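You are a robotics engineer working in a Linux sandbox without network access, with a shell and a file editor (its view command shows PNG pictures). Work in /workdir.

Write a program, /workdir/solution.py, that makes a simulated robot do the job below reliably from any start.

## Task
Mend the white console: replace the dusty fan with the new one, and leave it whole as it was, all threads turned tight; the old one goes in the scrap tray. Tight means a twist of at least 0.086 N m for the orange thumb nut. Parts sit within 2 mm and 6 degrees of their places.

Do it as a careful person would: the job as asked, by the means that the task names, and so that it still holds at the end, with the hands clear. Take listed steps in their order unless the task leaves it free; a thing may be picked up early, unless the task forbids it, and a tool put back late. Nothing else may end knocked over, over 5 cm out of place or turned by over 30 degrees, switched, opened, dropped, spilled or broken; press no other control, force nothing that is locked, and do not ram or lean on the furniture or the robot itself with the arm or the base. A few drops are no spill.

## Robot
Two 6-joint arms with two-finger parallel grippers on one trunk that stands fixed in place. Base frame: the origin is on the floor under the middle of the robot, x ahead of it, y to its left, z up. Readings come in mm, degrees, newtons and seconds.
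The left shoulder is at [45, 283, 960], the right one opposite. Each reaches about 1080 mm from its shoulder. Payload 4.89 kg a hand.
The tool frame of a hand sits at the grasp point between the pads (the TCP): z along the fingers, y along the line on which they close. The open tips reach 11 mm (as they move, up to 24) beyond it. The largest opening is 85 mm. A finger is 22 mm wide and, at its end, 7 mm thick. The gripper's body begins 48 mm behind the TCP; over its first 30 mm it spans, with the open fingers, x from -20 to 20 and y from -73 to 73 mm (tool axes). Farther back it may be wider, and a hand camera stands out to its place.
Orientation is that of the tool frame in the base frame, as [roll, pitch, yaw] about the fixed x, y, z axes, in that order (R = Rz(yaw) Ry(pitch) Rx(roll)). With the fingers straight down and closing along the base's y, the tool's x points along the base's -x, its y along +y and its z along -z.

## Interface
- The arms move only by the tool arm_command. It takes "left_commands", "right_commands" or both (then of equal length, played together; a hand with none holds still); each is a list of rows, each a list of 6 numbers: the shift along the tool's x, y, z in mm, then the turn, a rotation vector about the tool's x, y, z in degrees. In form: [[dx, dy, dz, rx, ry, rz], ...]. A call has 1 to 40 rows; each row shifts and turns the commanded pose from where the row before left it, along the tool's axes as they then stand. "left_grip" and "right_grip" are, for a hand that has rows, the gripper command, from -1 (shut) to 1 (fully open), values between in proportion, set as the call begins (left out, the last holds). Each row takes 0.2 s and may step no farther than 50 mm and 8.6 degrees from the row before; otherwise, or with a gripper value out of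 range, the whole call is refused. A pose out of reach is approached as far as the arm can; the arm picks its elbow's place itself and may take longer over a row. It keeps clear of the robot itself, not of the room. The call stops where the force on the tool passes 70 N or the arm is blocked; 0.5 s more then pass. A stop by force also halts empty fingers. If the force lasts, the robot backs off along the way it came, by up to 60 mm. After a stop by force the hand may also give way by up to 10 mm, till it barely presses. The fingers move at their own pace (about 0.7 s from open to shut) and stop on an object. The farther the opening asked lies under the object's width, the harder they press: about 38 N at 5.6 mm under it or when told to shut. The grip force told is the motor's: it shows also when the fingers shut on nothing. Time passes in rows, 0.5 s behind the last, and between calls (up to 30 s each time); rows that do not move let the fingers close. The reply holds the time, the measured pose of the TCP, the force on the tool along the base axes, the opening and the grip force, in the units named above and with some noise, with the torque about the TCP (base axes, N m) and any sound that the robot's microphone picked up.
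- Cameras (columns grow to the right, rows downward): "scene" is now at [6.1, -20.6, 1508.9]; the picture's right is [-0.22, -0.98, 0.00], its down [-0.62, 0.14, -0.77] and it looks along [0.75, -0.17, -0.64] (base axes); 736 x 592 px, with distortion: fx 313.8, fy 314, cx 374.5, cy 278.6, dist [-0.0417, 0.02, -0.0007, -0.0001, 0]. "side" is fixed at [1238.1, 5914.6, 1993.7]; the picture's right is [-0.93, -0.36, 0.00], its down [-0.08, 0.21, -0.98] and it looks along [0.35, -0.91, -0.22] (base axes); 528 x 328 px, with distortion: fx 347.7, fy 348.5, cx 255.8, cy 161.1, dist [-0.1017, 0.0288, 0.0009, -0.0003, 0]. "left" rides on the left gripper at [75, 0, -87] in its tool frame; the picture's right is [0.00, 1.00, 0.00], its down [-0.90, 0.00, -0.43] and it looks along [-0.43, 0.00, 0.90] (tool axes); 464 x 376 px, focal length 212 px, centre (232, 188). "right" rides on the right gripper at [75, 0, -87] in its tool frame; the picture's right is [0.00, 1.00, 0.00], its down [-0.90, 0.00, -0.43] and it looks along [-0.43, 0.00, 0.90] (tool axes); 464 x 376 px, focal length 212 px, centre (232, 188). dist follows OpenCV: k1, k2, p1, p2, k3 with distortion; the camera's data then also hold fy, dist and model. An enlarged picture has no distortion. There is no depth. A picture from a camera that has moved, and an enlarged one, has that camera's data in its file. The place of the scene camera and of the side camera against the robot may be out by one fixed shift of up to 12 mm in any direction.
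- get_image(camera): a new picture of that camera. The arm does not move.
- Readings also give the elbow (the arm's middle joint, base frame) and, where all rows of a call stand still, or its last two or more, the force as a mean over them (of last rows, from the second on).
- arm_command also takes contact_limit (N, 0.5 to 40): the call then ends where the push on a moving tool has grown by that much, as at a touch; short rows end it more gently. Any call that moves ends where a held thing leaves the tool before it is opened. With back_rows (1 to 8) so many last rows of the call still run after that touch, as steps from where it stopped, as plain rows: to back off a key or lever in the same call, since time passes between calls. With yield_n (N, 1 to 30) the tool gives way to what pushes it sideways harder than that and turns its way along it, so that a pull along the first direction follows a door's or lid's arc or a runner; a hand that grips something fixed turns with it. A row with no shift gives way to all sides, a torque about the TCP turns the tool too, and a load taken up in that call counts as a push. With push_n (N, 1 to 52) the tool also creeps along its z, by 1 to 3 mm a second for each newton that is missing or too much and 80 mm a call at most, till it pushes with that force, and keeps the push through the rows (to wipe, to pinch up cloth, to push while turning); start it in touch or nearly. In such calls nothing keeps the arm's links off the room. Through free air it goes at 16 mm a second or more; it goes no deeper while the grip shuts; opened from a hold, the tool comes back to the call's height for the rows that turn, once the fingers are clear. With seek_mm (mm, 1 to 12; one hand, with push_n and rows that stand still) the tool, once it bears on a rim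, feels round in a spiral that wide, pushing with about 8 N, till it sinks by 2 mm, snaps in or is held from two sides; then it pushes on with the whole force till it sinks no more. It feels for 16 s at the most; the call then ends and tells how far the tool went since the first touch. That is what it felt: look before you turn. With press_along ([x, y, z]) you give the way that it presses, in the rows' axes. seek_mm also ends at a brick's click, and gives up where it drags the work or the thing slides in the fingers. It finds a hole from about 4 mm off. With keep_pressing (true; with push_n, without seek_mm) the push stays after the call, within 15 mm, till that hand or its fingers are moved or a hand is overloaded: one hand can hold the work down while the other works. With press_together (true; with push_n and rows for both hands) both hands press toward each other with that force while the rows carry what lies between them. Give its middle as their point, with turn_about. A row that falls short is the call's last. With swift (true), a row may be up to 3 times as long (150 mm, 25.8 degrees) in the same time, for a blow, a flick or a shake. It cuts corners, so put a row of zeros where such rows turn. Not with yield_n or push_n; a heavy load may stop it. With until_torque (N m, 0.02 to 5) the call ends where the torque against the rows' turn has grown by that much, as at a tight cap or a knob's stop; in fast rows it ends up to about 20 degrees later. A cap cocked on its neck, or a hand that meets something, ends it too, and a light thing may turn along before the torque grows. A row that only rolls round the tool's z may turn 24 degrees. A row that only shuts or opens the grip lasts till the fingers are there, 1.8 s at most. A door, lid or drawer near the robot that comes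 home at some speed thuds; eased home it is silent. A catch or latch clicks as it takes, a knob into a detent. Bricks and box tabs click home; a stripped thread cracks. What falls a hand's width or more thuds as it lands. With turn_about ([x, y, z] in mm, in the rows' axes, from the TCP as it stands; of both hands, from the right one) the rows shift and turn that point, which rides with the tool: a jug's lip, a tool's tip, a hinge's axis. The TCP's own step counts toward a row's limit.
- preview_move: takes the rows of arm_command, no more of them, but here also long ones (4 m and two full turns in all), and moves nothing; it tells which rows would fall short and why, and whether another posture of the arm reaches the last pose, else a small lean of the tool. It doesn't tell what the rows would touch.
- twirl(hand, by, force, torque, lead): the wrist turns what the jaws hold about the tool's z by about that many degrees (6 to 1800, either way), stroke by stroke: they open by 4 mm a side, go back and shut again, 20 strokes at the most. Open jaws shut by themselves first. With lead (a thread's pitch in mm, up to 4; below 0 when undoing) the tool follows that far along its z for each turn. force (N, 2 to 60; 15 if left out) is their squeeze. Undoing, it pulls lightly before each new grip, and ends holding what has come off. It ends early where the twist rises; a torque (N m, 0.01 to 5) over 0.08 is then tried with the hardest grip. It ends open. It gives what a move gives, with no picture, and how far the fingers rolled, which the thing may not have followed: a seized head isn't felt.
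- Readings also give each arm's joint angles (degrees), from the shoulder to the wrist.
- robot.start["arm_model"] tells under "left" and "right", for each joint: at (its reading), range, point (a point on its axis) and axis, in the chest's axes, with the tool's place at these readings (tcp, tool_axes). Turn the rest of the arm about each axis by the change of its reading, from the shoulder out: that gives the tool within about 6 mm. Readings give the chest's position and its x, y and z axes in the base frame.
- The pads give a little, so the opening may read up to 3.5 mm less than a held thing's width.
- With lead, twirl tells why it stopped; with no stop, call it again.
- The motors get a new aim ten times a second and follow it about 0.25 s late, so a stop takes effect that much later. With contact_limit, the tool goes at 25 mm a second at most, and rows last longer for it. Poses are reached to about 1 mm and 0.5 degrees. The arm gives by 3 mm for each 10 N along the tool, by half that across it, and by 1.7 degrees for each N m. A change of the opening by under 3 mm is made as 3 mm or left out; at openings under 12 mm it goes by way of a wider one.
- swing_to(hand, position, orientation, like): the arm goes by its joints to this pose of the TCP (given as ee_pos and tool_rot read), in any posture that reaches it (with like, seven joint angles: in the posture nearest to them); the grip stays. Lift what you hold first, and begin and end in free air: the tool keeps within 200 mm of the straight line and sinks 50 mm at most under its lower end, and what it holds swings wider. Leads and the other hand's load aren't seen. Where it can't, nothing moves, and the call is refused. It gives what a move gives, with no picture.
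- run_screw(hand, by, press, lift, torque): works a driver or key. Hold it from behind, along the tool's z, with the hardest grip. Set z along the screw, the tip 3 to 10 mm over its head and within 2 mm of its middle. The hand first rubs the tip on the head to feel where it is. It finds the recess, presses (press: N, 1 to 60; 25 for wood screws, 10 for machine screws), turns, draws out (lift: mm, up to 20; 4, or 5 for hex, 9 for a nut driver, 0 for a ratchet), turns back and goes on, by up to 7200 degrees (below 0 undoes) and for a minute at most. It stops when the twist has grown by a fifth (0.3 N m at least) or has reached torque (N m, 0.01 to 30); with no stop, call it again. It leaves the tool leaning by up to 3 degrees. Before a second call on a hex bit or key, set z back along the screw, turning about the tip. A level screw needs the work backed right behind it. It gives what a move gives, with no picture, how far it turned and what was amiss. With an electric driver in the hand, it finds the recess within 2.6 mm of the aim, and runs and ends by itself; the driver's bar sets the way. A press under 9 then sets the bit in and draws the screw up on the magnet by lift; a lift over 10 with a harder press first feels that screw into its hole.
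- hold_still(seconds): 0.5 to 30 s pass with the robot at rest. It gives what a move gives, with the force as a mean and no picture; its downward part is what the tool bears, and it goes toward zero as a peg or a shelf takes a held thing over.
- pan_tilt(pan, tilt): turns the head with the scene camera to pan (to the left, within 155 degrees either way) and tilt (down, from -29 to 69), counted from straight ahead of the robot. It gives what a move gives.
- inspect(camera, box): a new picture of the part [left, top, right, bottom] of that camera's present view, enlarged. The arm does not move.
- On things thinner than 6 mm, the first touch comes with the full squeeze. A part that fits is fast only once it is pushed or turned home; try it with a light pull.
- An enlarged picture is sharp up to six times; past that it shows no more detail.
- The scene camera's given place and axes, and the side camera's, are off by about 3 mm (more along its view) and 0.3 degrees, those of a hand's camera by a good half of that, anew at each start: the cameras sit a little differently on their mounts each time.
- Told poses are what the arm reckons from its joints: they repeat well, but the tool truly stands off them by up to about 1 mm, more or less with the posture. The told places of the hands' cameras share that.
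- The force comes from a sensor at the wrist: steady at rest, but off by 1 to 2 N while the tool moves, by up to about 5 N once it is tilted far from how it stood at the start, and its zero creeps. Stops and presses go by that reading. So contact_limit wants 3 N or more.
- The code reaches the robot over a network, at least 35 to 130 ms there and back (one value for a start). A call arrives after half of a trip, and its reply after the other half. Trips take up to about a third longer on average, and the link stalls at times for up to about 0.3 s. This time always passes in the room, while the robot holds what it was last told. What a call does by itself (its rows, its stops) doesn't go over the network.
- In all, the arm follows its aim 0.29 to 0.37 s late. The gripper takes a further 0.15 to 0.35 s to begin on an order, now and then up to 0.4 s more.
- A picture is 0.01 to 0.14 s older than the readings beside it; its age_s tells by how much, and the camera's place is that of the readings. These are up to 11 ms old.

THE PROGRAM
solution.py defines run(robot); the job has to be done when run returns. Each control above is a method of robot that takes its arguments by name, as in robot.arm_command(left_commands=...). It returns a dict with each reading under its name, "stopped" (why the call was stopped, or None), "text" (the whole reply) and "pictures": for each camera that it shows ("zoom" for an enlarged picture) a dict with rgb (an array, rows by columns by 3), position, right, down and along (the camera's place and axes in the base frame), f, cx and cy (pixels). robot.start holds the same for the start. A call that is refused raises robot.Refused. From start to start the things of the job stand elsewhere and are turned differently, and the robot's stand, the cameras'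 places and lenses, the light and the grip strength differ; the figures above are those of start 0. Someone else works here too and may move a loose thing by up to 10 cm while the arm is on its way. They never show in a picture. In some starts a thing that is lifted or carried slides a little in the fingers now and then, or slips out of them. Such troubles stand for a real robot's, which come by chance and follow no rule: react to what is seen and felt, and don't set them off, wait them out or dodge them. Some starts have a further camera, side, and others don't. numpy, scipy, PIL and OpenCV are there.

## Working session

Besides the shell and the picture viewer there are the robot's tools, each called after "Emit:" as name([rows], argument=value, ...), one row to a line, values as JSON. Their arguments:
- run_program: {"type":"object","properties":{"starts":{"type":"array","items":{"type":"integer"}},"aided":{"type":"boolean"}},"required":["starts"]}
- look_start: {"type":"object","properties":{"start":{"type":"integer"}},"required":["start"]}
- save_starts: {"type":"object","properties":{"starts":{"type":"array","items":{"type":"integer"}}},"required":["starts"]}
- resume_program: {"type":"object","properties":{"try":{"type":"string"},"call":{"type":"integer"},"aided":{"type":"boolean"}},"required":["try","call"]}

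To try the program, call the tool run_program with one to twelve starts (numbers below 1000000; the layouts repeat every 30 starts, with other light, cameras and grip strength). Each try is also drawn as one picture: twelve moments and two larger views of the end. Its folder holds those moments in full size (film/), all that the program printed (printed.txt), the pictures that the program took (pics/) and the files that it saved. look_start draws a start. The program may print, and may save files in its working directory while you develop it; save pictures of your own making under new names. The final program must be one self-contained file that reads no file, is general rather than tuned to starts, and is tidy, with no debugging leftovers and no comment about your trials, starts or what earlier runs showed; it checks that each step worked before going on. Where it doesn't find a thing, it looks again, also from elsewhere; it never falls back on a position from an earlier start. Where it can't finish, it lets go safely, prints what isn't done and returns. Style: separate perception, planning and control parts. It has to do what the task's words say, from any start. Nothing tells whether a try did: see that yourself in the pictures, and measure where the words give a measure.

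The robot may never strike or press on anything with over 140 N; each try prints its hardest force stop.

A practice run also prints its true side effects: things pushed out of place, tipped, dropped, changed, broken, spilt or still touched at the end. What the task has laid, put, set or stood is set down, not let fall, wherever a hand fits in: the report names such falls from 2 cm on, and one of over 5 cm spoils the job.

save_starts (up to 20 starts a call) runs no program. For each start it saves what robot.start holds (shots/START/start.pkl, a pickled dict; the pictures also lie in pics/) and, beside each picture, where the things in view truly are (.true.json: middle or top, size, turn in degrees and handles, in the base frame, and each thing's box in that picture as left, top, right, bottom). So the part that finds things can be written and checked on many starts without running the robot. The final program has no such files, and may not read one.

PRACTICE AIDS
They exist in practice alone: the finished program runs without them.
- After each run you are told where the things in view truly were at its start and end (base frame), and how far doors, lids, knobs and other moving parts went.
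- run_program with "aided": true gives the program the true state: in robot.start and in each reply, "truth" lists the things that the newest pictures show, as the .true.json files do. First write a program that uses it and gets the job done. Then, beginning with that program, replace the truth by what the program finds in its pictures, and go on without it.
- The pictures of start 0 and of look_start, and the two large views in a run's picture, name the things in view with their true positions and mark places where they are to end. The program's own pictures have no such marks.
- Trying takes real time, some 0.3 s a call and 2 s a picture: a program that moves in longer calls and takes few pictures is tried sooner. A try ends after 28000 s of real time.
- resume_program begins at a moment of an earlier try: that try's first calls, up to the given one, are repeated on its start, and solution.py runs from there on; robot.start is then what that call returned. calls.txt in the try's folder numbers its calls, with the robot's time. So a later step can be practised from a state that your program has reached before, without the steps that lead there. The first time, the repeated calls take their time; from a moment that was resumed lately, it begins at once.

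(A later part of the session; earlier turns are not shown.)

```bash
cd /workdir && cat src/60_job.py
```

```text
# ======================================================================================================
# The job
# ======================================================================================================

USUAL_TOP = 818.0           # about the height of the console's top on a work bench: where the search begins
REST = (400.0, 640.0, 1150.0)   # where the left hand waits
TIGHT = 0.12                # N m; the job asks for 0.086 at least
STROKE = 2 * WRIST_STOP
THREAD_LENGTH = 4.0         # a nut takes this far over its seat
ATTEMPTS = 7


class Job:
    def __init__(self, robot):
        self.robot = robot
        self.arm = Arm(robot, "right")
        self.console = None
        self.ground = Ground()
        self.spots = {}
        blades = circle((0, 0), 12, 12)
        self.hatch = Part("hatch", HATCH, is_grey, box((0, 0), (60, 60), 6), raised(pose(), HATCH_SEAT), 6, 25)
        self.filter = Part("dust filter", FILTER, is_grey, box((0, 0), (40, 40), 6), raised(pose(), FILTER_SEAT), 12)
        self.guard = Part("guard", GUARD, is_grey, circle((0, 0), 4, 10), raised(pose(), GUARD_SEAT), 10)
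        self.old_fan = Part("dusty fan", FAN, is_brown, blades, raised(pose(), FAN_SEAT), 25)
        self.new_fan = Part("new fan", FAN, is_blue, blades, raised(pose(), FAN_SEAT), 25)
        self.nuts = [Part(f"{which} nut", NUT, is_orange, circle((0, 0), 5, 10), rim=8, push=6)
                     for which in ("first", "second")]
        self.tray = Part("scrap tray", TRAY, is_red, box((0, 0), (48, 43), 15))
        self.stack = [self.hatch, self.filter, *self.nuts, self.guard]
        self.parts = [self.hatch, self.filter, self.guard, self.old_fan, self.new_fan, *self.nuts, self.tray]
        for part in (*self.stack, self.old_fan):
            part.seated = True

    def steps(self):
        """The job as a list of what is to be done, the method that does it, and that method's arguments."""
        return [("find the console", self.find_console), ("look over the bench", self.survey),
                *[(f"take out the {part.name}", self.take_out, part) for part in self.stack],
                ("put the dusty fan in the scrap tray", self.scrap),
                *[(f"fit the {part.name}", self.put_in, part) for part in [self.new_fan, *self.stack[::-1]]],
                ("check the work", self.check)]

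    @staticmethod
    def attempt(method, *arguments):
        for _ in range(ATTEMPTS):
            try:
                return method(*arguments)
            except Mishap as mishap:
                reason = str(mishap)
                print(f"Setback: {reason}.")
        raise Unfinished(reason)

    # ---- Getting about

    @property
    def top(self):
        return self.console[2, 3]

    def travel(self, target, opening=None):
        self.arm.travel(target, self.top + TRAVEL, opening)

    def hover(self, place, height=TRAVEL):
        """Brings the hand over a place and facing it, as near as it reaches, and opens it if it is empty."""
        place = trued(place, 12)
        distance = (self.top + height + tilt_of(place) - place[2, 3]) / place[2, 2]
        tool = self.arm.reach.leaned(place @ pose((0, 0, distance)) @ DOWN, place[:3, 3], tilt_of(place))
        self.travel(self.arm.reach.drawn_in(tool), None if self.arm.load else WIDE_OPEN)

    def carry_over(self, place):
        """Brings the held part over a place, turned as it is to lie there."""
        self.travel(self.arm.reach.drawn_in(at_height(place @ inverse(self.arm.held), self.top + TRAVEL), 4))

    def things(self, but=None):
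        """The kinds and places of the console and of what lies about it."""
        lying = [part for part in self.parts if part.place is not None and not part.seated]
        return [(CONSOLE, self.console)] + [(p.kind, p.place) for p in lying if p not in (but, self.arm.load)]

    def obstacles(self, but=None):
        return np.vstack([carry(self.console, WELL_EDGES), *[outline(*thing) for thing in self.things(but)]])

    # ---- Finding the console

    def console_guesses(self):
        """Places that look like the console, in the first pictures and then in new ones from elsewhere."""
        plane = pose((550, -150, USUAL_TOP))
        pictures = self.robot.start["pictures"]
        other = Arm(self.robot, "left")
        views = [View(pictures["scene"]), self.arm.view_of(pictures["right"]), other.view_of(pictures["left"])]
        other.travel(pose(REST) @ DOWN, REST[2])
        for bearing in (0, 45, -45, 20):
            guesses = sorted((spot_console(view, plane, 650) for view in views), key=lambda guess: -guess[0])
            yield from (place for likeness, place in guesses if likeness > 0.35)
            station = at_height(pose(self.arm.reach.foot, bearing) @ pose((550, 0, 0)), USUAL_TOP + 220)
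            self.arm.travel(station @ DOWN, station[2, 3], WIDE_OPEN)
            views = [self.arm.look(), View(self.robot.get_image(camera="scene")["pictures"]["scene"])]

    def find_console(self):
        for guess in self.console_guesses():
            outward = self.arm.reach.outward(guess)
            self.console = turned_near(guess, np.degrees(np.arctan2(outward[1], outward[0])) - 90, 180)
            self.hover(self.console @ pose((-80, 0, 0)), OVERVIEW)
            view = self.arm.look()
            likeness, place = max((spot_console(view, raised(self.console, height), 60, 2.5)
                                   for height in range(-36, 37, 12)), key=lambda guess: guess[0])
            if likeness > 0.4:
                self.console = turned_near(place, yaw_of(self.console), 180)
                self.arm.balance = white_balance(view, self.console)
                if self.measure_console():
                    return
        raise Unfinished("the console is not to be seen")

    def measure_console(self):
        """Finds the console's exact pose and the camera's error, by a touch and by pictures from two sides."""
        self.hover(self.console, TRAVEL + 25)
        self.arm.travel(self.console @ pose((-95, 0, TRAVEL)) @ DOWN, self.top + TRAVEL + 25, 14)
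        if not self.arm.feel_down_to(self.top):
            return False
        self.console = at_height(self.console, self.arm.tool[2, 3] - tip_reach(self.arm.width))
        views, places = [], []
        for turn in (180, 0):
            self.hover(self.console @ pose(yaw=turn), TRAVEL + 12)
            views.append(self.arm.look())
            guesses = [raised(self.console, height) for height in (-4, -2, 0, 2, 4)]
            found = locate(views[-1], CLOSED_CONSOLE, guesses, 12, 4, FREE, count=2)[0]
            if found.merit < CLOSED_CONSOLE.good:
                return False
            places.append(found.place)
        self.arm.camera_error, self.console = calibrate(views, places, self.top)
        return True

    def sight_console(self, view):
        """Follows the console in the little play that its cradle leaves it."""
        found = locate(view, CONSOLE, [self.console], 2, 1, LYING, count=1)[0]
        if found.merit >= CONSOLE.good:
            self.console = found.place

    # ---- Finding the other things

    def levels(self, part):
        """The heights on which a part may lie."""
        levels = [BOARD_TOP, BENCH_TOP]
        if part.seat is not None:
            levels += [BOARD_TOP + TRAY_FLOOR, part.seat[2, 3], part.seat[2, 3] + part.rim, 0.0]
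        return self.top + np.unique(levels)

    def stations(self):
        return [self.console @ pose((x, y, 0)) for x, y in ((-130, 0), (-390, -50), (260, 0), (-260, 90), (0, -120))]

    def floor_at(self, place):
        """The lowest and the highest level on which a fallen thing may stand at a place."""
        u, v = np.abs(carry(inverse(self.console), place[:3, 3])[:2])
        if max(u, v) < WELL_HALF:
            return self.top + FAN_SEAT, self.top
        if u < CONSOLE.half[0] and v < CONSOLE.half[1]:
            return self.top + FILTER_SEAT, self.top
        return self.top + BENCH_TOP, self.top + BOARD_TOP + 8

    def spot(self, view, part, tilted=False):
        """The likely places of a part in a picture taken from high up."""
        below = pose(view.camera[:3, 3] + 90 * view.camera[:3, 2], yaw_of(self.console))
        fits = locate(view, part.kind, [at_height(below, level) for level in self.levels(part)], 260, 180, FREE)
        if tilted and part.kind is not NUT:
            fits += locate_tilted(view, part.kind, at_height(levelled(view.tool), self.top - 30), 120, self.floor_at)
        places = [other.place for other in self.nuts if part.kind is NUT and other is not part]
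        known = len(places)
        for found in sorted(fits, key=lambda f: -f.merit):
            if (found.merit > part.kind.good - 0.2 and part.has_colour(view, found.place)
                    and all(view.pixels_apart(found.place, place) > 8 for place in places)):
                places.append(found.place)
        return places[known:]

    def survey(self):
        """Finds the new fan, the tray, and spots for the part in the hand and for those that are to come out."""
        wanted = [part for part in self.parts if part is self.arm.load or part.seated and part in self.stack]
        self.ground = Ground()
        for station in self.stations():
            self.hover(station, OVERVIEW)
            view = self.arm.look()
            self.ground.add(view, self.console)
            for part in (self.new_fan, self.tray):
                if part.place is None:
                    part.place = next(iter(self.spot(view, part)), None)
            spots = parking_plan(self.ground, self.console, self.arm.reach, [p.kind for p in wanted], self.things())
            if spots and self.new_fan.place is not None and self.tray.place is not None:
                self.spots.update(zip(wanted, spots))
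                return
        raise Unfinished("the new fan, the scrap tray or room for the parts is not to be seen")

    def examine(self, part, guess):
        """The exact place of a loose part that lies about at a guess, flat or tilted, or None."""
        views = []
        for shift in (self.arm.mount[0, 3], 0):
            try:
                self.hover(eased(guess, 30) @ pose((shift, 0, 0)))
            except Blocked:
                return None
            views.append(self.arm.look(part.kind.surround(guess, 16)))
        guesses = [at_height(levelled(guess), level) for level in self.levels(part) if abs(level - guess[2, 3]) < 15]
        guesses += [guess]
        if part.kind is not NUT:
            guesses += [guess @ twist(np.r_[0, 0, 0, 12 * np.cos(way), 12 * np.sin(way), 0])
                        for way in np.arange(6) * np.pi / 3]
        if part.kind.period == 180:
            guesses += [guess @ pose(yaw=90)]   # the outline is square, or nearly
        fits = [found for found in locate_in_both(views, part.kind, guesses)
                if carry(found.place, part.kind.corners)[:, 2].min() > self.top + BENCH_TOP - 5]
        found = part.best_of(views[-1], sorted(fits, key=lambda f: 0.02 * min(tilt_of(f.place), 4) - f.merit))
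        return None if found is None else trued(found.place)

    def guesses(self, part):
        """Where a loose part may be: where it last was, and then where it shows from high up."""
        if not part.dropped:
            yield part.place
        last = pose(part.place[:3, 3], yaw_of(self.console))
        for station in [last, *[last @ pose((x, y, 0)) for x, y in ((90, 0), (-90, 0), (0, -80), (0, 80))],
                        *self.stations()]:
            self.hover(station, OVERVIEW)
            yield from self.spot(self.arm.look(), part, tilted=True)[:2]

    def find(self, part):
        for guess in self.guesses(part):
            guess = best_grasp(part.kind, guess, yaw_of(self.console), self.obstacles(part))
            for side in (0, 180):
                place = self.examine(part, guess @ pose(yaw=side))
                if place is not None:
                    part.place, part.dropped = turned_near(place, yaw_of(part.place), part.kind.period), False
                    return
        raise Unfinished(f"the {part.name} is not to be seen")

    def sight_in_console(self, part):
        """Looks for a part in its seat, and tells whether it is there."""
        self.hover(self.console)
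        view = self.arm.look()
        self.sight_console(view)
        if part.seat is None:
            self.assign_studs(view)
        part.place = self.console @ part.seat
        if part.kind.radius < 50:
            view = self.arm.look(part.kind.surround(part.place, 8))
        found = part.best_of(view, locate(view, part.kind, [part.place], 3, 4, LYING if part.kind is NUT else FREE))
        if found is not None:
            part.place = found.place
        return found is not None

    def assign_studs(self, view):
        seats = [pose((x, y, NUT_SEAT)) for x, y in product((-STUD_PITCH, STUD_PITCH), repeat=2)]
        seats = [seat for seat in seats if self.nuts[0].has_colour(view, self.console @ seat)]
        if len(seats) != len(self.nuts):
            raise Mishap("the two thumb nuts are not to be seen")
        for nut, seat in zip(self.nuts, seats):
            nut.seat, nut.place = seat, self.console @ seat

    # ---- Taking and laying down

    def take(self, part):
        """Gets a part into the fingers and lifts it clear, wherever it is."""
        if self.arm.load is part:
            return
        if not (part.seated and self.sight_in_console(part)):
            self.find(part)
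            part.seated = apart(part.place, self.console @ part.seat) < 4
        if part.seated and part.kind is NUT:
            self.unscrew(part)
        else:
            self.close_on(part)
        self.lift(part.rim + 0.4 * part.push if part.seated else 4)
        if tilt_of(self.arm.tool @ self.arm.held) > 3:
            self.carry_over(levelled(self.arm.tool @ self.arm.held))

    def lift(self, depth):
        """Draws the held part gently out of what it sits in, and then up to the height for travel."""
        part = self.arm.load
        if self.arm.feel(-depth, limit=1.6 * part.push):
            self.arm.release()
            raise Mishap(f"the {part.name} is stuck")
        part.seated = False
        height = max(self.top + TRAVEL, self.arm.tool[2, 3] + 10)
        self.arm.move(self.arm.reach.drawn_in(at_height(self.arm.tool, height), 4))

    def reach_round(self, part, grasp):
        """Brings the open fingers down on both sides of a part."""
        above = grasp @ approach_of(part.kind)
        self.travel(self.arm.reach.drawn_in(at_height(above, self.top + TRAVEL + tilt_of(above) / 2), 4),
                    opening_for(part.kind))
        if self.arm.creep_to(above):
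            self.arm.settle(above, 0.45 if part.kind is NUT else 1.0)
            self.arm.advance((inverse(self.arm.tool) @ grasp)[2, 3], limit=6)
        if (inverse(self.arm.tool) @ grasp)[2, 3] > 2.5:
            raise Mishap(f"something is in the way of the fingers at the {part.name}")

    def close_on(self, part):
        place = best_grasp(part.kind, trued(part.place), yaw_of(self.console), self.obstacles(part))
        part.place = turned_near(place, yaw_of(part.place), 180) if part.kind is not NUT else place
        grasp = grasp_in_reach(part.kind, place, self.arm.reach)
        if self.arm.reach.spare(grasp) < 0:
            raise Unfinished(f"the {part.name} is out of reach")
        self.reach_round(part, grasp)
        self.arm.grip(part)

    def measure_held(self, view=None):
        """Finds how the part sits in the fingers, and tells whether it could be made out."""
        kind = self.arm.load.kind
        if view is None or kind.radius < 50:
            view = self.arm.look(kind.surround(self.arm.tool @ self.arm.held, 8))
        found = locate_held(view.behind(), kind, view.tool @ self.arm.held)
        if found is not None:
            self.arm.held = inverse(view.tool) @ found.place
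        return found is not None

    def set_down(self, tool):
        """Lowers the held part until it stands, about where the tool has this pose, and lets go of it.

        Tells whether it did.
        """
        part = self.arm.load
        self.travel(raised(tool, 30))
        if not self.arm.feel_down_to(tool[2, 3] - 14) or self.arm.tool[2, 3] > tool[2, 3] + 8:
            return False
        self.arm.release(6 if part is self.old_fan else 11)
        part.place = levelled(part.place)
        self.arm.move(self.arm.reach.drawn_in(raised(self.arm.tool, 30), 2))
        return True

    def lay_aside(self):
        """Lays the held part on its spot."""
        part = self.arm.load
        if part not in self.spots:
            self.survey()
        spot = max((self.spots[part] @ pose(yaw=turn) for turn in (0, 180)),
                   key=lambda place: min(self.arm.reach.spare(place @ inverse(self.arm.held)), 15))
        self.carry_over(spot)
        if part.kind is not NUT:
            self.measure_held()
        if not self.set_down(spot @ inverse(self.arm.held)):
            del self.spots[part]
            raise Mishap(f"the spot for the {part.name} is not free")

    def take_out(self, part):
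        self.take(part)
        self.lay_aside()

    def scrap(self):
        self.take(self.old_fan)
        self.find(self.tray)
        self.measure_held()
        tool = pose_in_tray(levelled(self.tray.place), self.arm.held, self.arm.reach, yaw_of(self.console),
                            self.obstacles())
        if tool is None:
            raise Unfinished("the scrap tray is out of reach")
        if not (self.set_down(tool) and self.fan_is_in_tray()):
            raise Mishap("the dusty fan did not come to lie on the tray's floor")

    def fan_is_in_tray(self):
        self.find(self.tray)
        self.find(self.old_fan)
        corners = carry(inverse(self.tray.place) @ self.old_fan.place, FAN.corners)
        return (np.abs(corners) < (*TRAY.half, TRAY.height)).all()

    # ---- Fitting

    def lower_over_seat(self, part):
        """Lowers the held part over its seat until it bears, and gives the tool's height for it to be home."""
        self.carry_over(self.console @ part.seat)
        view = self.arm.look()
        if part.kind is not NUT and not self.measure_held(view):
            raise Mishap(f"the {part.name} is not to be made out in the fingers")
        self.sight_console(view)
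        tool = self.console @ part.seat @ inverse(self.arm.held)
        self.arm.move(raised(tool, part.rim + 8))
        self.arm.settle(raised(tool, part.rim + 8), 0.4)
        self.arm.feel_down_to(tool[2, 3] - 6)
        return tool[2, 3]

    def push_in(self, part, home):
        """Gets the part that bears on its seat home, or a nut onto its stud, and tells whether it did."""
        if part.kind is NUT:
            return self.arm.seek(part.push) or self.arm.tool[2, 3] < home + THREAD_LENGTH + 1.5
        if self.arm.tool[2, 3] > home + 2:
            self.arm.seek(part.push)
        self.arm.feel_down_to(home - 3 - 0.4 * part.push, part.push)
        return self.arm.tool[2, 3] < home + 2

    def put_in(self, part):
        if self.arm.load:
            self.lay_aside()    # after a setback, begin with a fresh hold
        self.take(part)
        if tilt_of(self.arm.held) > 8:
            raise Mishap(f"the {part.name} is held askew")
        if not self.push_in(part, self.lower_over_seat(part)):
            self.lift(part.rim + 0.4 * part.push)
            raise Mishap(f"the {part.name} does not go into its place")
        if part.kind is NUT:
            self.screw_on(part)
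        else:
            self.arm.release()
            part.seated = True
        if not self.sits_right(part):
            raise Mishap(f"the {part.name} does not sit right")

    def sits_right(self, part):
        if not self.sight_in_console(part):
            return False
        seat = turned_near(self.console @ part.seat, yaw_of(part.place), part.kind.period)
        return np.abs(carry(part.place, part.kind.corners) - carry(seat, part.kind.corners)).max() < 2

    # ---- The thumb nuts

    def comes_along(self):
        """Tries the nut in the fingers with a light pull."""
        before = self.arm.tool[2, 3]
        self.arm.play([[0, 0, -2.5, 0, 0, 0], STILL])
        return self.arm.tool[2, 3] > before + 1.2

    def wind_up(self, nut, wrist):
        """Rolls the hand to an angle of its wrist, and gives the grasp at that angle for the nut in its seat."""
        self.arm.roll_to(wrist)
        return pose((self.console @ nut.seat)[:3, 3], yaw_of(self.arm.tool @ DOWN)) @ grasp_of(NUT)

    def unscrew(self, nut):
        """Ends with the nut off its thread and in the fingers."""
        self.hover(self.console @ nut.seat)
        grasp = self.wind_up(nut, WRIST_STOP)
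        self.reach_round(nut, grasp)
        rise = travel_in(STROKE)
        for stroke in range(1, 15):
            self.arm.play([STILL, *roll_rows(-STROKE, -rise)], opening=0)
            if self.arm.width < NUT.grip_width - 3.5:
                raise Mishap(f"the fingers did not get hold of the {nut.name}")
            pulled = stroke * rise > THREAD_LENGTH - 1
            if pulled and self.comes_along():
                self.arm.load, self.arm.held = nut, inverse(grasp_of(NUT))
                return
            too_high = self.arm.tool[2, 3] + 2.5 * pulled - (grasp[2, 3] + min(stroke * rise, THREAD_LENGTH))
            self.arm.play([STILL, *roll_rows(STROKE, too_high)], opening=NUT.grip_width + 8)
        raise Unfinished(f"the {nut.name} does not come off")

    def screw_on(self, nut):
        """Takes a new hold of the nut that rests on its stud, turns it down until it is tight, and lets go of it."""
        self.arm.release()
        grasp = self.wind_up(nut, -WRIST_STOP)
        nut.seated, nut.place = True, grasp @ inverse(grasp_of(NUT))
        self.arm.move(raised(grasp, THREAD_LENGTH))
        self.arm.settle(raised(grasp, THREAD_LENGTH), 0.45)
        self.arm.grip(nut)
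        self.arm.feel(6)
        self.arm.play([[0, 0, 1, 0, 0, 0]])
        self.arm.load = None
        to_go = THREAD_LENGTH
        for _ in range(14):
            start = self.arm.wrist
            ran_free = self.arm.play([STILL, *roll_rows(WRIST_STOP - start, travel_in(STROKE))], opening=0,
                                     until_torque=TIGHT / 2)
            to_go = max(to_go - travel_in(self.arm.wrist - start), 0)
            too_high = self.arm.tool[2, 3] - grasp[2, 3] - to_go
            self.arm.play([STILL, *roll_rows(-WRIST_STOP - self.arm.wrist, too_high)], opening=NUT.grip_width + 8)
            if not ran_free and self.tighten():
                if to_go > 2:
                    raise Mishap(f"the {nut.name} binds on its thread")
                return
        raise Mishap(f"the {nut.name} does not get tight")

    def tighten(self):
        """Turns the nut in small steps, and tells whether the twist rose to what is wanted.

        The twist is read with the hand at rest, when it is no more than what the thread holds.
        """
        self.arm.play([STILL] * 4)
        zero, twists = self.arm.torque, [0.0, 0.0]
        self.arm.play([STILL], opening=0)
        while min(twists[-2:]) < TIGHT and len(twists) < (40 if max(twists) > TIGHT / 3 else 14):
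            self.arm.play([*roll_rows(3 if twists[-1] > 0.8 * TIGHT else 6), STILL, STILL])
            twists.append(self.arm.torque - zero)
        self.arm.play([STILL], opening=NUT.grip_width + 8)
        return min(twists[-2:]) >= TIGHT

    # ---- The end

    def check(self):
        if self.arm.load is self.old_fan or not self.fan_is_in_tray():
            self.scrap()
        if self.arm.load or not self.sits_right(self.hatch):
            self.put_in(self.hatch)

    def let_go(self):
        """Lays down what the hand may hold, and lifts the hand clear."""
        if self.arm.load:
            self.lay_aside()
        self.arm.move(self.arm.reach.drawn_in(at_height(self.arm.tool, USUAL_TOP + OVERVIEW + 40)))


def run(robot):
    job = Job(robot)
    steps = job.steps()
    try:
        while steps:
            job.attempt(*steps[0][1:])
            del steps[0]
    except (Unfinished, robot.Refused) as trouble:
        print(f"Stopped: {trouble}. Not done: {'; '.join(name for name, *_ in steps)}.")
    try:
        job.attempt(job.let_go)
    except (Unfinished, robot.Refused) as trouble:
        print(f"The hand is not clear: {trouble}.")
```

```bash
cd /workdir && cat dev/debug.py dev/build.sh dev/fl dev/lg dev/tv.py dev/ed.py dev/resume.py; ls; ls dev dev/ex; ls runs 2>/dev/null | tail -20
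```

```text
# ---- development only
import pickle as _pk, os as _os, traceback as _tb, time as _time
_log = open("log.txt", "w", buffering=1); _n = [0]; _t = [0]; _calls = [0]
np.set_printoptions(precision=2, suppress=True, linewidth=200)
def _S(T): return '%s y%.2f t%.2f' % (T[:3, 3], yaw_of(T), tilt_of(T))
_J = [None]; _seen = set(); _T = [None]
def _C(T):
    j = _J[0]
    return _S(T if j is None or j.console is None else inverse(j.console) @ T)
def L(*a): print(*a, file=_log)
class _Robot:
    def __init__(s, r): s.r = r; s.start = r.start; s.Refused = r.Refused
    def __getattr__(s, n):
        f = getattr(s.r, n)
        def call(**k):
            rep = f(**k); _calls[0] += 1
            if 't' in rep: _t[0] = rep['t']
            if 'right_ee_pos' in rep:
                rows = k.get('right_commands', [])
                T = pose(rep['right_ee_pos'], axes=Rotation.from_euler('xyz', rep['right_tool_rot'], degrees=True).as_matrix())
                extra = [l for l in rep['text'].split('\n') if not l.startswith(('t:', 'left_', 'right_', 'chest', 'head pan', 'stopped in row', 'left joints', 'right joints'))]
                L('  #%d t%.0f %s n%d %s' % (_calls[0], rep['t'], '' if n == 'arm_command' else n, len(rows), {a[-6:]: round(b, 2) for a, b in k.items() if not isinstance(b, (list, str))}),
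                  _C(T @ DOWN), 'j%.0f' % rep['right_joint angles'][-1], 'F', rep['right_contact_force'], 'Tz', rep['right_ft_torque'][2], 'w', rep['right_width'], rep['right_finger_force'], (rep['stopped'] or '').replace('(right hand): ','').replace('the force on the tool changed by as much as was asked','touch').split('; the commanded')[0][:150], *extra)
            if rep.get('truth'): _T[0] = rep['truth']
            for x in rep.get('truth') or []:
                if 'centre' in x and any(w in x['name'] for w in ('fan', 'nut', 'guard', 'filter', 'tray', 'white')):
                    key = (x['name'], tuple(x['centre']), x.get('yaw'), x.get('tilt'))
                    if key not in _seen:
                        _seen.add(key); j = _J[0]
                        T = pose((*x['centre'][:2], x['foot_top_z'][0]), x.get('yaw') or 0)
                        L('      TRUE', x['name'], _C(T), 'tilt', x.get('tilt'), {a: b for a, b in x.items() if a not in ('name', 'centre', 'yaw', 'tilt', 'foot_top_z', 'size', 'box')})
            return rep
        return call
_look = Arm.look
def look(self, points=None):
    v = _look(self, points); _n[0] += 1; v.n = _n[0]
    j = _J[0]
    _pk.dump(dict(v.__dict__, rgb=np.clip(v.rgb, 0, 255).astype(np.uint8), console=j.console, truth=_T[0], held=self.held, load=self.load and self.load.name), open('v%03d.pkl' % v.n, 'wb'))
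    L('  #%d view %d%s' % (_calls[0], v.n, '' if points is None else ' zoom'))
    return v
Arm.look = look
_locate = locate
_names = {id(globals()[n]): n for n in 'HATCH FILTER GUARD FAN NUT TRAY CONSOLE CLOSED_CONSOLE'.split()}
def locate(view, kind, guesses, *a, **k):
    t = _time.process_time(); fs = _locate(view, kind, guesses, *a, **k)
    if not fs: L('    fit none'); return fs
    _pk.dump((getattr(view, 'n', 0), _names[id(kind)], guesses, a, k, [(f.place, f.quality, f.seen) for f in fs], view.screens), open('fits.pkl', 'ab'))
    L('    fit v%d %s' % (getattr(view, 'n', 0), _names[id(kind)]), _C(fs[0].place), 'vs guess', untwist(inverse(guesses[0]) @ fs[0].place), 'q', [round(f.merit, 2) for f in fs[:4]], 'seen %.2f' % fs[0].seen, '%.1fs' % (_time.process_time() - t))
    return fs
def _trace(name):
    f = getattr(Job, name)
    def g(self, *a, **k):
        L('%s %s t%.0f #%d' % (name, ' '.join(x.name for x in a if isinstance(x, Part)), _t[0], _calls[0]))
        try: r = f(self, *a, **k)
        except (Mishap, Unfinished) as e:
            L('!!', name, type(e).__name__, e); raise
        if name == 'measure_console': L('   console', _S(self.console), 'cam', untwist(self.arm.camera_error), 'bal', self.arm.balance)
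        if name == 'survey': L('   ', [(p.name, _C(s)) for p, s in self.spots.items()], _C(self.tray.place), _C(self.new_fan.place))
        if name in ('measure_held', 'close_on'): L('    held', untwist(grasp_of(self.arm.load.kind) @ self.arm.held))
        return r
    setattr(Job, name, g)
for _name in 'find_console measure_console survey find take close_on measure_held set_down take_out lay_aside scrap lower_over_seat examine put_in unscrew screw_on tighten check let_go'.split():
    if hasattr(Job, _name): _trace(_name)
_init = Job.__init__
def _i(self, robot): _J[0] = self; _init(self, robot)
Job.__init__ = _i
_steps = Job.steps
_RESUME = None; _EXPERIMENT = None
_PF = ('seat', 'place', 'seated', 'dropped')
def _state(j):
    a = j.arm; ix = lambda p: None if p is None else j.parts.index(p)
    st = j.robot.start
    start = {k: v for k, v in st.items() if k not in ('pictures', 'truth')}
    start['pictures'] = {'right': dict(st['pictures']['right'], rgb=np.zeros(np.shape(st['pictures']['right']['rgb']), np.uint8))}
    return dict(call=_calls[0], start=start, console=j.console, spots={ix(p): s for p, s in j.spots.items()}, parts=[{k: getattr(p, k) for k in _PF} for p in j.parts],
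                arm=dict(camera_error=a.camera_error, balance=a.balance, held=a.held), load=ix(a.load))
def _restore(j, s):
    j.console = s['console']; j.spots = {j.parts[i]: v for i, v in s['spots'].items()}
    for p, d in zip(j.parts, s['parts']): p.__dict__.update(d)
    j.arm.__dict__.update(s['arm']); j.arm.load = None if s['load'] is None else j.parts[s['load']]
def steps(self):
    out = []
    def wrapped(i, f):
        def g(*a):
            if not _os.path.exists('state%02d.pkl' % i):
                _pk.dump(dict(_state(self), step=i), open('state%02d.pkl' % i, 'wb')); L('STEP %d call %d' % (i, _calls[0]))
            return f(*a)
        return g
    out = [(s[0], wrapped(i, s[1]), *s[2:]) for i, s in enumerate(_steps(self))]
    if _RESUME:
        _restore(self, _RESUME); self.arm.note(self.robot.r.start); out = out[_RESUME['step']:_RESUME.get('end')]
    if _EXPERIMENT: return [('experiment', _EXPERIMENT, self)]
    return out
Job.steps = steps
_run = run
def run(robot):
    r = _Robot(robot)
    if _RESUME: r.start = _RESUME['start']; _calls[0] = _RESUME['call']
    try: _run(r)
    except Exception: _tb.print_exc(); _tb.print_exc(file=_log)
    print('time', _t[0], 'calls', _calls[0], 'views', _n[0])
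def _true(name, near=None):
    c = [x for x in _T[0] if name in x['name'] and 'centre' in x]
    if not c: return 'unseen'
    near = _J[0].arm.tool if near is None else near
    x = min(c, key=lambda x: np.hypot(*(np.array(x['centre'][:2]) - near[:2, 3])))
    return '%s tilt %s' % (_C(pose((*x['centre'][:2], x['foot_top_z'][0]), x.get('yaw') or 0)), x.get('tilt'))
_TN = {'hatch': 'fan hatch', 'dust filter': 'dust filter', 'guard': 'fan guard', 'new fan': 'new fan', 'dusty fan': 'dusty fan', 'first nut': 'thumb nut', 'second nut': 'thumb nut', 'scrap tray': 'scrap tray'}
#!/bin/sh
cd /workdir
python3 - <<'PY'
import glob
open('solution.py','w').write('\n\n\n'.join(open(f).read().strip('\n') for f in sorted(glob.glob('src/[0-9]*.py')))+'\n')
PY
[ "$1" = clean ] || cat dev/debug.py >> solution.py
python3 -m py_compile solution.py && python3 -m pyflakes solution.py 2>/dev/null | head -20
awk 'length>120 && !/^# ----/ {print FILENAME": "FNR" too long"}' src/*.py
wc -l solution.py
#!/bin/sh
# fl RUNDIR from-line to-line [width]
sed -e "s/ right joints allow[^]]*\]//; s/ left joints allow[^]]*\]//" /workdir/runs/$1/log.txt | sed -n "$2,$3p" | grep -v "view [0-9]" | cut -c1-${4:-190}
#!/bin/sh
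# lg RUN [pattern-from] [n]: key lines of a log
sed -e "s/ right joints allow[^]]*\]//; s/ left joints allow[^]]*\]//" /workdir/runs/$1*/log.txt | grep -v "TRUE\|view [0-9]" | grep -v "^  #" | cut -c1-${2:-190}
import sys,time,glob,pickle; sys.path.insert(0,'dev')
exec(''.join(open(f).read() for f in sorted(glob.glob('src/[0-9]*.py'))))
from geo import pk,truth; from mont import mont
np.set_printoptions(precision=2,suppress=True,linewidth=170)
def V(tag,d='g18',corr=np.eye(4)):
    p=pk(tag,d); return View(p,camera_pose(p)@corr,pose(p['tcp'],axes=p['R']),p['w'])
def overlay(v,kind,place,k=2):
    im=cv2.resize(np.clip(255*(v.rgb[:,:,::-1]/255)**.8,0,255).astype(np.uint8),None,fx=k,fy=k,interpolation=cv2.INTER_CUBIC)
    pts,px,ac,w=match_edges(v,kind,place,0.5); pr=v.project(carry(place,pts))
    for a,b,n,ww in zip(pr,px,ac,w):
        good=ww>0 and abs((a-b)@n)<max(.7,.25*v.pixels_per_mm(place[:3,3]))
        cv2.circle(im,tuple(((a+.5)*k*16-8).astype(int)),20,(0,255,0) if good else (0,0,255),-1,cv2.LINE_AA,4)
    return im
def S(T): return '%s yaw %.2f tilt %.2f'%(T[:3,3],yaw_of(T),tilt_of(T))
def start_views(s):
    st=pickle.load(open(f'shots/{s}/start.pkl','rb')); out={}
    for n,p in st['pictures'].items():
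        tool=None
        if n in('left','right'): tool=pose(st[n+'_ee_pos'],axes=Rotation.from_euler('xyz',st[n+'_tool_rot'],degrees=True).as_matrix())
        out[n]=View(p,None,tool,85)
    return st,out
def RV(run,n):
    d=pickle.load(open(glob.glob(f'runs/{run}*/v{n:03d}.pkl')[0],'rb')); v=View.__new__(View); v.__dict__.update(d); v.rgb=d['rgb'].astype(np.float32); return v
def FITS(run):
    f=open(glob.glob(f'runs/{run}*/fits.pkl')[0],'rb'); out=[]
    while True:
        try: out.append(pickle.load(f))
        except EOFError: return out
def show(run,ns,cols=3,w=620,refit=False):
    F=FITS(run); ims=[];L=[]
    for n in ns:
        v=RV(run,n); fs=[f for f in F if f[0]==n]
        if not fs: ims.append(np.clip(255*(v.rgb[:,:,::-1]/255)**.8,0,255).astype(np.uint8)); L.append(str(n)); continue
        _,name,gs,a,k,res,scr=fs[-1]; kind=globals()[name]; v.screens=scr; place=res[0][0]; q=res[0][1]
        if refit: f=locate(v,kind,gs,*a,**k)[0]; place,q=f.place,f.quality
        ims.append(overlay(v,kind,place)); L.append('%d %s %.2f'%(n,name,q))
    mont(ims,cols,w,'dev/t.png',L)
def sub(path, old, new):
    s=open(path).read()
    assert s.count(old)==1,(path,old,s.count(old))
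    open(path,'w').write(s.replace(old,new))
def cut(path, a, b, new):
    s=open(path).read(); i=s.index(a); j=s.index(b,i)
    open(path,'w').write(s[:i]+new+s[j:])
H='src/00_head.py'; S='src/10_shapes.py'; V='src/20_vision.py'; T='src/30_spot.py'; P='src/40_plan.py'; A='src/50_arm.py'; J='src/60_job.py'
"""resume.py RUN STEP [END] [experiment file]: builds solution.py to go on from that step"""
import sys,glob,pickle,zlib,base64,subprocess,os
os.chdir('/workdir'); subprocess.run(['dev/build.sh'])
d=glob.glob(f'runs/{sys.argv[1]}*')[0]
s=pickle.load(open(f'{d}/state{int(sys.argv[2]):02d}.pkl','rb'))
rest=sys.argv[3:]
if rest and rest[0].isdigit(): s['end']=int(rest.pop(0))
with open('solution.py','a') as f:
    f.write('\nimport zlib as _z, base64 as _b\n_RESUME = _pk.loads(_z.decompress(_b.b64decode(%r)))\n'%base64.b64encode(zlib.compress(pickle.dumps(s))))
    if rest: f.write(open(rest[0]).read())
print('try',os.path.basename(d),'call',s['call'])
__pycache__
dev
pics
runs
shots
solution.py
src
start0
dev:
build.sh
cal.pkl
debug.py
drop.sh
ed.py
ex
fl
full
g12
g18
geo.py
grips.py
lg
lib0.py
mont.py
resume.py
scenes0.png
scenes1.png
scenes2.png
slides.py
src_bak_a
t.png
t1.py
t2.py
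t3.py
t4.py
t5.py
tv.py

dev/ex:
drop.py
drop_base.py
nutgrip.py
nutseek.py
reach.py
seekall.py
032_start21
032_start22
032_start26
032_start5
032_start7
032_start8
033_start17
034_start17
036_start10
036_start13
036_start14
036_start15
036_start16
036_start19
036_start2
036_start20
036_start3
036_start4
036_start6
036_start9
```

```bash
cd /workdir && cat runs/036_start13/printed.txt; grep -n "STEP\|!!" runs/036_start13/log.txt | head -60
```

```text
Setback: the new fan is not to be made out in the fingers.
Setback: the new fan is not to be made out in the fingers.
Setback: the new fan is not to be made out in the fingers.
Setback: the new fan is not to be made out in the fingers.
Setback: the new fan is not to be made out in the fingers.
Setback: the new fan is not to be made out in the fingers.
Setback: the new fan is not to be made out in the fingers.
Stopped: the new fan is not to be made out in the fingers. Not done: fit the new fan; fit the guard; fit the second nut; fit the first nut; fit the dust filter; fit the hatch; check the work.
time 526.2 calls 320 views 62
1:STEP 0 call 0
25:STEP 1 call 14
36:STEP 2 call 20
70:STEP 3 call 35
107:STEP 4 call 51
170:STEP 5 call 85
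237:STEP 6 call 121
272:STEP 7 call 138
339:STEP 8 call 171
371:!! lower_over_seat Mishap the new fan is not to be made out in the fingers
372:!! put_in Mishap the new fan is not to be made out in the fingers
428:!! lower_over_seat Mishap the new fan is not to be made out in the fingers
429:!! put_in Mishap the new fan is not to be made out in the fingers
476:!! lower_over_seat Mishap the new fan is not to be made out in the fingers
477:!! put_in Mishap the new fan is not to be made out in the fingers
522:!! lower_over_seat Mishap the new fan is not to be made out in the fingers
523:!! put_in Mishap the new fan is not to be made out in the fingers
570:!! lower_over_seat Mishap the new fan is not to be made out in the fingers
571:!! put_in Mishap the new fan is not to be made out in the fingers
617:!! lower_over_seat Mishap the new fan is not to be made out in the fingers
618:!! put_in Mishap the new fan is not to be made out in the fingers
660:!! lower_over_seat Mishap the new fan is not to be made out in the fingers
661:!! put_in Mishap the new fan is not to be made out in the fingers
```

```bash
cd /workdir && cat runs/036_start19/printed.txt; dev/fl 036_start19 1 110 200
```

```text
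Setback: the first nut slipped out of the fingers.
Setback: the first nut is stuck.
Setback: the first nut is stuck.
Setback: the first nut is stuck.
Setback: the first nut is stuck.
Setback: the first nut is stuck.
Setback: the first nut slipped out of the fingers.
Stopped: the first nut slipped out of the fingers. Not done: take out the first nut; take out the second nut; take out the guard; put the dusty fan in the scrap tray; fit the new fan; fit the guard; fit the second nut; fit the first nut; fit the dust filter; fit the hatch; check the work.
time 223.8 calls 158 views 27
STEP 0 call 0
find_console  t0 #0
  #1 t1  n0 {} [ 662.5 -306.7 1085.5] y0.10 t0.00 j-2 F [-0.2, 0.0, 0.0] Tz 0.0 w 85.3 0.0 
      TRUE new fan [516.   8. 750.] y-119.00 t0.00 tilt 0 {}
      TRUE fan hatch [ 711. -110.  812.] y-45.00 t0.00 tilt 0 {}
      TRUE white console [ 711. -110.  750.] y-45.00 t0.00 tilt 0 {}
      TRUE scrap tray [626. 110. 750.] y-45.00 t0.00 tilt 0 {}
  #2 t4  n0 {} [ 662.6 -306.6 1085.5] y0.10 t0.10 j-2 F [-0.1, 0.1, -0.2] Tz -0.01 w 85.3 0.1 
  #3 t8  n6 {'t_grip': 1.0} [-80.68  -0.07 160.2 ] y0.20 t0.22 j65 F [0.1, -0.1, -0.3] Tz 0.01 w 85.3 0.1 
measure_console  t8 #4
  #5 t12  n3 {'t_grip': 1.0} [ 0.89 -0.38 75.9 ] y0.00 t0.22 j60 F [0.1, 0.0, -0.1] Tz -0.01 w 85.3 0.0 
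  #6 t14  n3 {'t_grip': -0.67} [-94.85   0.04  49.2 ] y-0.10 t0.61 j67 F [-0.4, 0.0, 0.3] Tz 0.01 w 14.4 0.0 
  #7 t17  n20 {'_limit': 4.0} [-95.13   0.04  24.1 ] y-0.10 t0.51 j67 F [-0.4, -0.2, 0.8] Tz 0.01 w 14.4 0.1 stopped in row 13 touch
  #8 t18  n1 {} [-95.06  -0.03  50.28] y-0.10 t0.61 j67 F [-0.3, 0.2, -0.3] Tz -0.01 w 14.4 0.0 
  #9 t20  n8 {} [-95.13   0.18  49.88] y179.90 t0.36 j-113 F [-0.3, -0.1, -0.1] Tz 0.0 w 14.4 0.0 
  #10 t22  n2 {'t_grip': 1.0} [ 0.61 -0.1  61.98] y179.90 t0.22 j-120 F [-0.3, 0.3, -0.3] Tz -0.01 w 85.3 0.0 
    fit v2 CLOSED_CONSOLE [-2.08 -1.17 -0.04] y0.04 t0.24 vs guess [-2.08 -1.17  3.96 -0.23  0.08  0.04] q [1.0, 1.0, 1.0, 0.85] seen 0.95 0.4s
  #12 t25  n8 {} [ 0.47 -0.24 61.88] y-0.20 t0.00 j60 F [-0.1, 0.3, 0.0] Tz -0.01 w 85.3 0.0 
  #13 t26  n1 {'t_grip': 1.0} [-0.24  0.47 61.98] y0.30 t0.00 j60 F [-0.1, 0.0, -0.1] Tz 0.02 w 85.3 0.1 
    fit v3 CLOSED_CONSOLE [ 1.85 -0.98 -0.27] y0.03 t0.11 vs guess [ 1.85 -0.98  3.73  0.09  0.06  0.03] q [1.0, 1.0, 1.0, 0.89] seen 0.95 0.4s
   console [ 708.66 -108.04  817.72] y-44.95 t0.04 cam [ 0.35  0.2  -0.12  0.08 -0.15 -0.08] bal [1.23 1.22 1.25]
STEP 1 call 14
survey  t26 #14
  #15 t28  n4 {'t_grip': 1.0} [-129.6    -0.21  159.74] y0.15 t0.22 j70 F [-0.2, -0.2, -0.5] Tz 0.01 w 85.3 0.3 
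    fit v4 FAN [-216.71  -53.4   -65.2 ] y16.72 t3.92 vs guess [-50.73 -53.05  12.9   -0.77  -3.84  16.68] q [0.88, 0.87, 0.87, 0.87] seen 0.78 1.4s
    fit v4 TRAY [-210.98   92.71  -64.87] y0.23 t0.75 vs guess [-45.    93.06  13.14  -0.56   0.56   0.23] q [0.97, 0.97, 0.81, 0.73] seen 1.00 0.5s
  #17 t32  n6 {'t_grip': 1.0} [-390.35  -49.69  161.13] y-0.35 t0.23 j92 F [-0.2, -0.1, -0.2] Tz -0.01 w 85.3 0.1 
  #19 t36  n14 {'t_grip': 1.0} [259.81   1.37 159.46] y0.25 t0.16 j44 F [0.0, 0.0, -0.5] Tz 0.0 w 85.3 0.0 
    [('hatch', '[256. -40. -68.] y-0.00 t0.00'), ('dust filter', '[-420.    4.  -78.] y-0.00 t0.00'), ('guard', '[224.  72. -68.] y-0.00 t0.00'), ('first nut', '[-300.  -84.  -68.] y-0.00 t0.00'), ('s
STEP 2 call 20
take_out hatch t36 #20
take hatch t36 #20
  #21 t38  n6 {'t_grip': 1.0} [-0.51  0.24 49.78] y-0.35 t0.32 j60 F [0.2, 0.0, 0.1] Tz 0.0 w 85.3 0.1 
    fit v7 CONSOLE [-2.47  0.25 -0.07] y-0.02 t0.10 vs guess [-2.47  0.25 -0.07 -0.    0.1  -0.02] q [0.77] seen 0.94 0.0s
    fit v7 HATCH [ 2.49  0.   -6.04] y0.00 t0.07 vs guess [ 2.49  0.   -0.04 -0.02  0.07  0.  ] q [0.93, 0.86] seen 0.91 0.1s
close_on hatch t38 #22
  #23 t40  n1 {'t_grip': -0.41} [ 2.43  0.27 49.96] y0.17 t0.37 j60 F [-0.2, 0.1, 0.0] Tz 0.02 w 24.8 0.2 
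  #24 t41  n3 {'_limit': 6} [ 2.38  0.06 41.76] y0.17 t0.44 j60 F [-0.2, -0.2, 0.3] Tz 0.01 w 24.8 0.0 
  #25 t44  n7 {'_limit': 6} [ 2.34  0.29 25.46] y0.17 t0.35 j60 F [-0.5, -0.4, 0.4] Tz 0.0 w 24.8 0.1 
  #26 t45  n1 {'t_grip': -0.64} [ 2.27  0.22 25.46] y0.17 t0.44 j60 F [-0.3, -0.1, 0.4] Tz 0.0 w 16.0 0.0 
  #27 t46  n1 {'t_grip': -1.0} [ 2.34 -0.28 25.46] y0.17 t0.25 j60 F [-2.3, -1.5, 0.5] Tz 0.03 w 14.0 34.4 
    held [ 0.2  0.  -0.1 -0.  -0.2 -0. ]
  #28 t48  n7 {'_limit': 40.0} [ 2.09 -0.22 41.66] y0.17 t0.44 j60 F [-0.2, -0.1, -0.9] Tz -0.01 w 14.0 34.5  heard: pop
      TRUE fan hatch [ 4.77  0.72 10.36] y-0.03 t0.12 tilt 0 {}
  #29 t49  n1 {} [ 2.21 -0.08 51.46] y0.17 t0.35 j60 F [-0.2, -0.1, -1.1] Tz -0.02 w 14.0 34.9 
      TRUE fan hatch [ 4.75  0.71 20.36] y-0.03 t0.12 tilt 0 {}
lay_aside  t49 #29
  #30 t51  n6 {} [259.3  -41.23  50.85] y-0.33 t0.04 j43 F [-0.2, 0.3, -0.4] Tz -0.02 w 14.0 35.2 
      TRUE fan hatch [261.41 -41.14  19.86] y-0.03 t0.12 tilt 0 {}
measure_held  t51 #30
      TRUE fan hatch [262.12 -41.85  18.86] y-0.03 t0.12 tilt 0 {}
    fit v8 HATCH [263.17 -41.15  19.21] y-0.39 t0.27 vs guess [ 3.48  0.16  0.28 -0.23  0.3  -0.05] q [0.95, 0.95, 0.95, 0.95] seen 0.53 0.5s
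    held [ 3.69  0.16  0.22 -0.2   0.03 -0.05]
set_down  t51 #31
  #32 t53  n3 {} [254.47 -40.06  -6.15] y0.17 t0.12 j43 F [-0.3, -0.1, -0.2] Tz 0.01 w 14.0 35.1 
      TRUE fan hatch [257.29 -39.69 -37.15] y-0.03 t0.12 tilt 0 {}
  #33 t57  n18 {'_limit': 4.0} [254.39 -40.04 -36.26] y0.27 t0.14 j43 F [-0.1, 0.2, 0.9] Tz 0.05 w 14.0 34.9 stopped in row 15 touch
      TRUE fan hatch [257.35 -39.67 -67.15] y-0.03 t0.12 tilt 0 {}
  #34 t58  n1 {'t_grip': -0.41} [254.46 -40.11 -36.25] y0.27 t0.14 j43 F [-0.2, 0.0, 0.2] Tz 0.02 w 24.8 0.0 
  #35 t59  n1 {} [254.25 -40.42  -6.46] y0.27 t0.14 j43 F [-0.1, -0.3, -0.4] Tz 0.0 w 24.8 0.1 
STEP 3 call 35
take_out dust filter t59 #35
take dust filter t59 #35
  #36 t60  n2 {} [254.35 -40.52  50.54] y0.27 t0.14 j43 F [0.0, 0.0, -0.4] Tz 0.0 w 25.2 0.0 
  #37 t62  n6 {'t_grip': 1.0} [-0.18  0.2  49.45] y0.17 t0.32 j60 F [0.1, -0.3, 0.2] Tz 0.02 w 85.3 0.0 
      TRUE dust filter [  5.54   0.03 -17.64] y-0.03 t0.12 tilt 0 {}
    fit v9 CONSOLE [-0.09  0.15 -0.02] y0.03 t0.01 vs guess [-0.09  0.15 -0.02 -0.01 -0.    0.03] q [0.75] seen 0.96 0.0s
    fit v9 FILTER [  0.21   0.01 -17.51] y0.02 t0.47 vs guess [ 0.21  0.01  0.49 -0.11  0.45  0.02] q [0.75, 0.67, 0.2] seen 0.77 0.1s
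close_on dust filter t62 #38
  #39 t64  n1 {'t_grip': -0.46} [-0.16  0.25 49.37] y-0.36 t0.22 j60 F [0.1, -0.5, -0.2] Tz 0.0 w 22.8 0.0 
  #40 t66  n6 {'_limit': 6} [ 0.31 -0.01 25.97] y0.14 t0.30 j60 F [-0.4, -0.3, 0.2] Tz 0.0 w 22.8 0.1 
  #41 t68  n5 {'_limit': 6} [-0.23 -0.   14.37] y0.14 t0.30 j60 F [0.0, 0.0, 0.4] Tz 0.03 w 22.8 0.1 
  #42 t69  n1 {'t_grip': -0.68} [-0.23 -0.   14.37] y0.14 t0.30 j60 F [0.1, -0.2, 0.7] Tz 0.02 w 14.0 0.2 
  #43 t70  n1 {'t_grip': -1.0} [-0.23 -0.   14.37] y0.14 t0.30 j60 F [0.1, -0.2, 0.4] Tz 0.02 w 12.0 34.4 
      TRUE dust filter [  4.93   0.58 -17.62] y-0.06 t0.12 tilt 0 {}
    held [ 0.54  0.   -0.51 -0.   -0.3  -0.  ]
  #44 t73  n7 {'_limit': 16.0} [-0.05  0.2  30.47] y0.14 t0.30 j60 F [-0.3, -0.4, -0.8] Tz 0.0 w 12.0 35.4 
      TRUE dust filter [ 4.89  0.57 -1.62] y-0.06 t0.12 tilt 0 {}
  #45 t74  n1 {} [ 0.05  0.18 50.27] y0.14 t0.30 j60 F [-0.1, -0.1, -0.6] Tz -0.01 w 12.0 35.0 
      TRUE dust filter [ 4.85  0.56 18.38] y-0.06 t0.12 tilt 0 {}
lay_aside  t74 #45
  #46 t76  n9 {} [-418.34    3.07   47.53] y0.14 t0.24 j94 F [-0.1, -0.6, -0.6] Tz 0.01 w 12.0 34.4 
      TRUE dust filter [-413.75    3.8    15.54] y-0.06 t0.12 tilt 0 {}
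measure_held  t76 #46
    fit v10 FILTER [-412.06    3.08   15.6 ] y-0.01 t0.48 vs guess [ 5.5   0.15  0.01 -0.28  0.14 -0.07] q [0.83, 0.83, 0.83, 0.83] seen 0.50 0.4s
    held [ 6.04  0.14 -0.48 -0.23 -0.15 -0.06]
set_down  t76 #47
  #48 t78  n3 {} [-422.73    3.55  -16.88] y0.14 t0.27 j94 F [-0.5, -0.3, -0.3] Tz 0.01 w 12.0 34.7 
      TRUE dust filter [-417.15    4.56  -49.46] y-0.06 t0.12 tilt 0 {}
  #49 t82  n18 {'_limit': 4.0} [-422.53    3.85  -46.17] y0.14 t0.24 j94 F [0.1, -0.1, 1.2] Tz 0.01 w 12.0 34.5 stopped in row 15 touch
      TRUE dust filter [-417.8     5.29  -78.46] y-0.06 t0.12 tilt 0 {}
  #50 t83  n1 {'t_grip': -0.46} [-422.53    3.85  -46.17] y0.14 t0.24 j94 F [-0.1, -0.1, 0.1] Tz 0.01 w 22.8 0.1 
  #51 t84  n1 {} [-422.66    3.48  -16.88] y0.14 t0.24 j94 F [-0.5, -0.2, -0.4] Tz -0.01 w 22.8 0.2 
STEP 4 call 51
take_out first nut t84 #51
take first nut t84 #51
  #52 t85  n2 {} [-423.01    3.64   49.72] y0.14 t0.34 j94 F [-0.1, -0.3, -0.4] Tz -0.02 w 22.8 0.1 
  #53 t88  n9 {'t_grip': 1.0} [-0.16 -2.01 50.17] y-0.36 t0.09 j60 F [-0.3, -0.3, 0.1] Tz 0.0 w 84.8 0.2 
      TRUE fan guard [  5.65  -0.12 -26.61] y-0.06 t0.12 tilt 0 {}
      TRUE orange thumb nut [-19.84 -25.55 -24.68] y-0.06 t0.12 tilt 0 {}
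```

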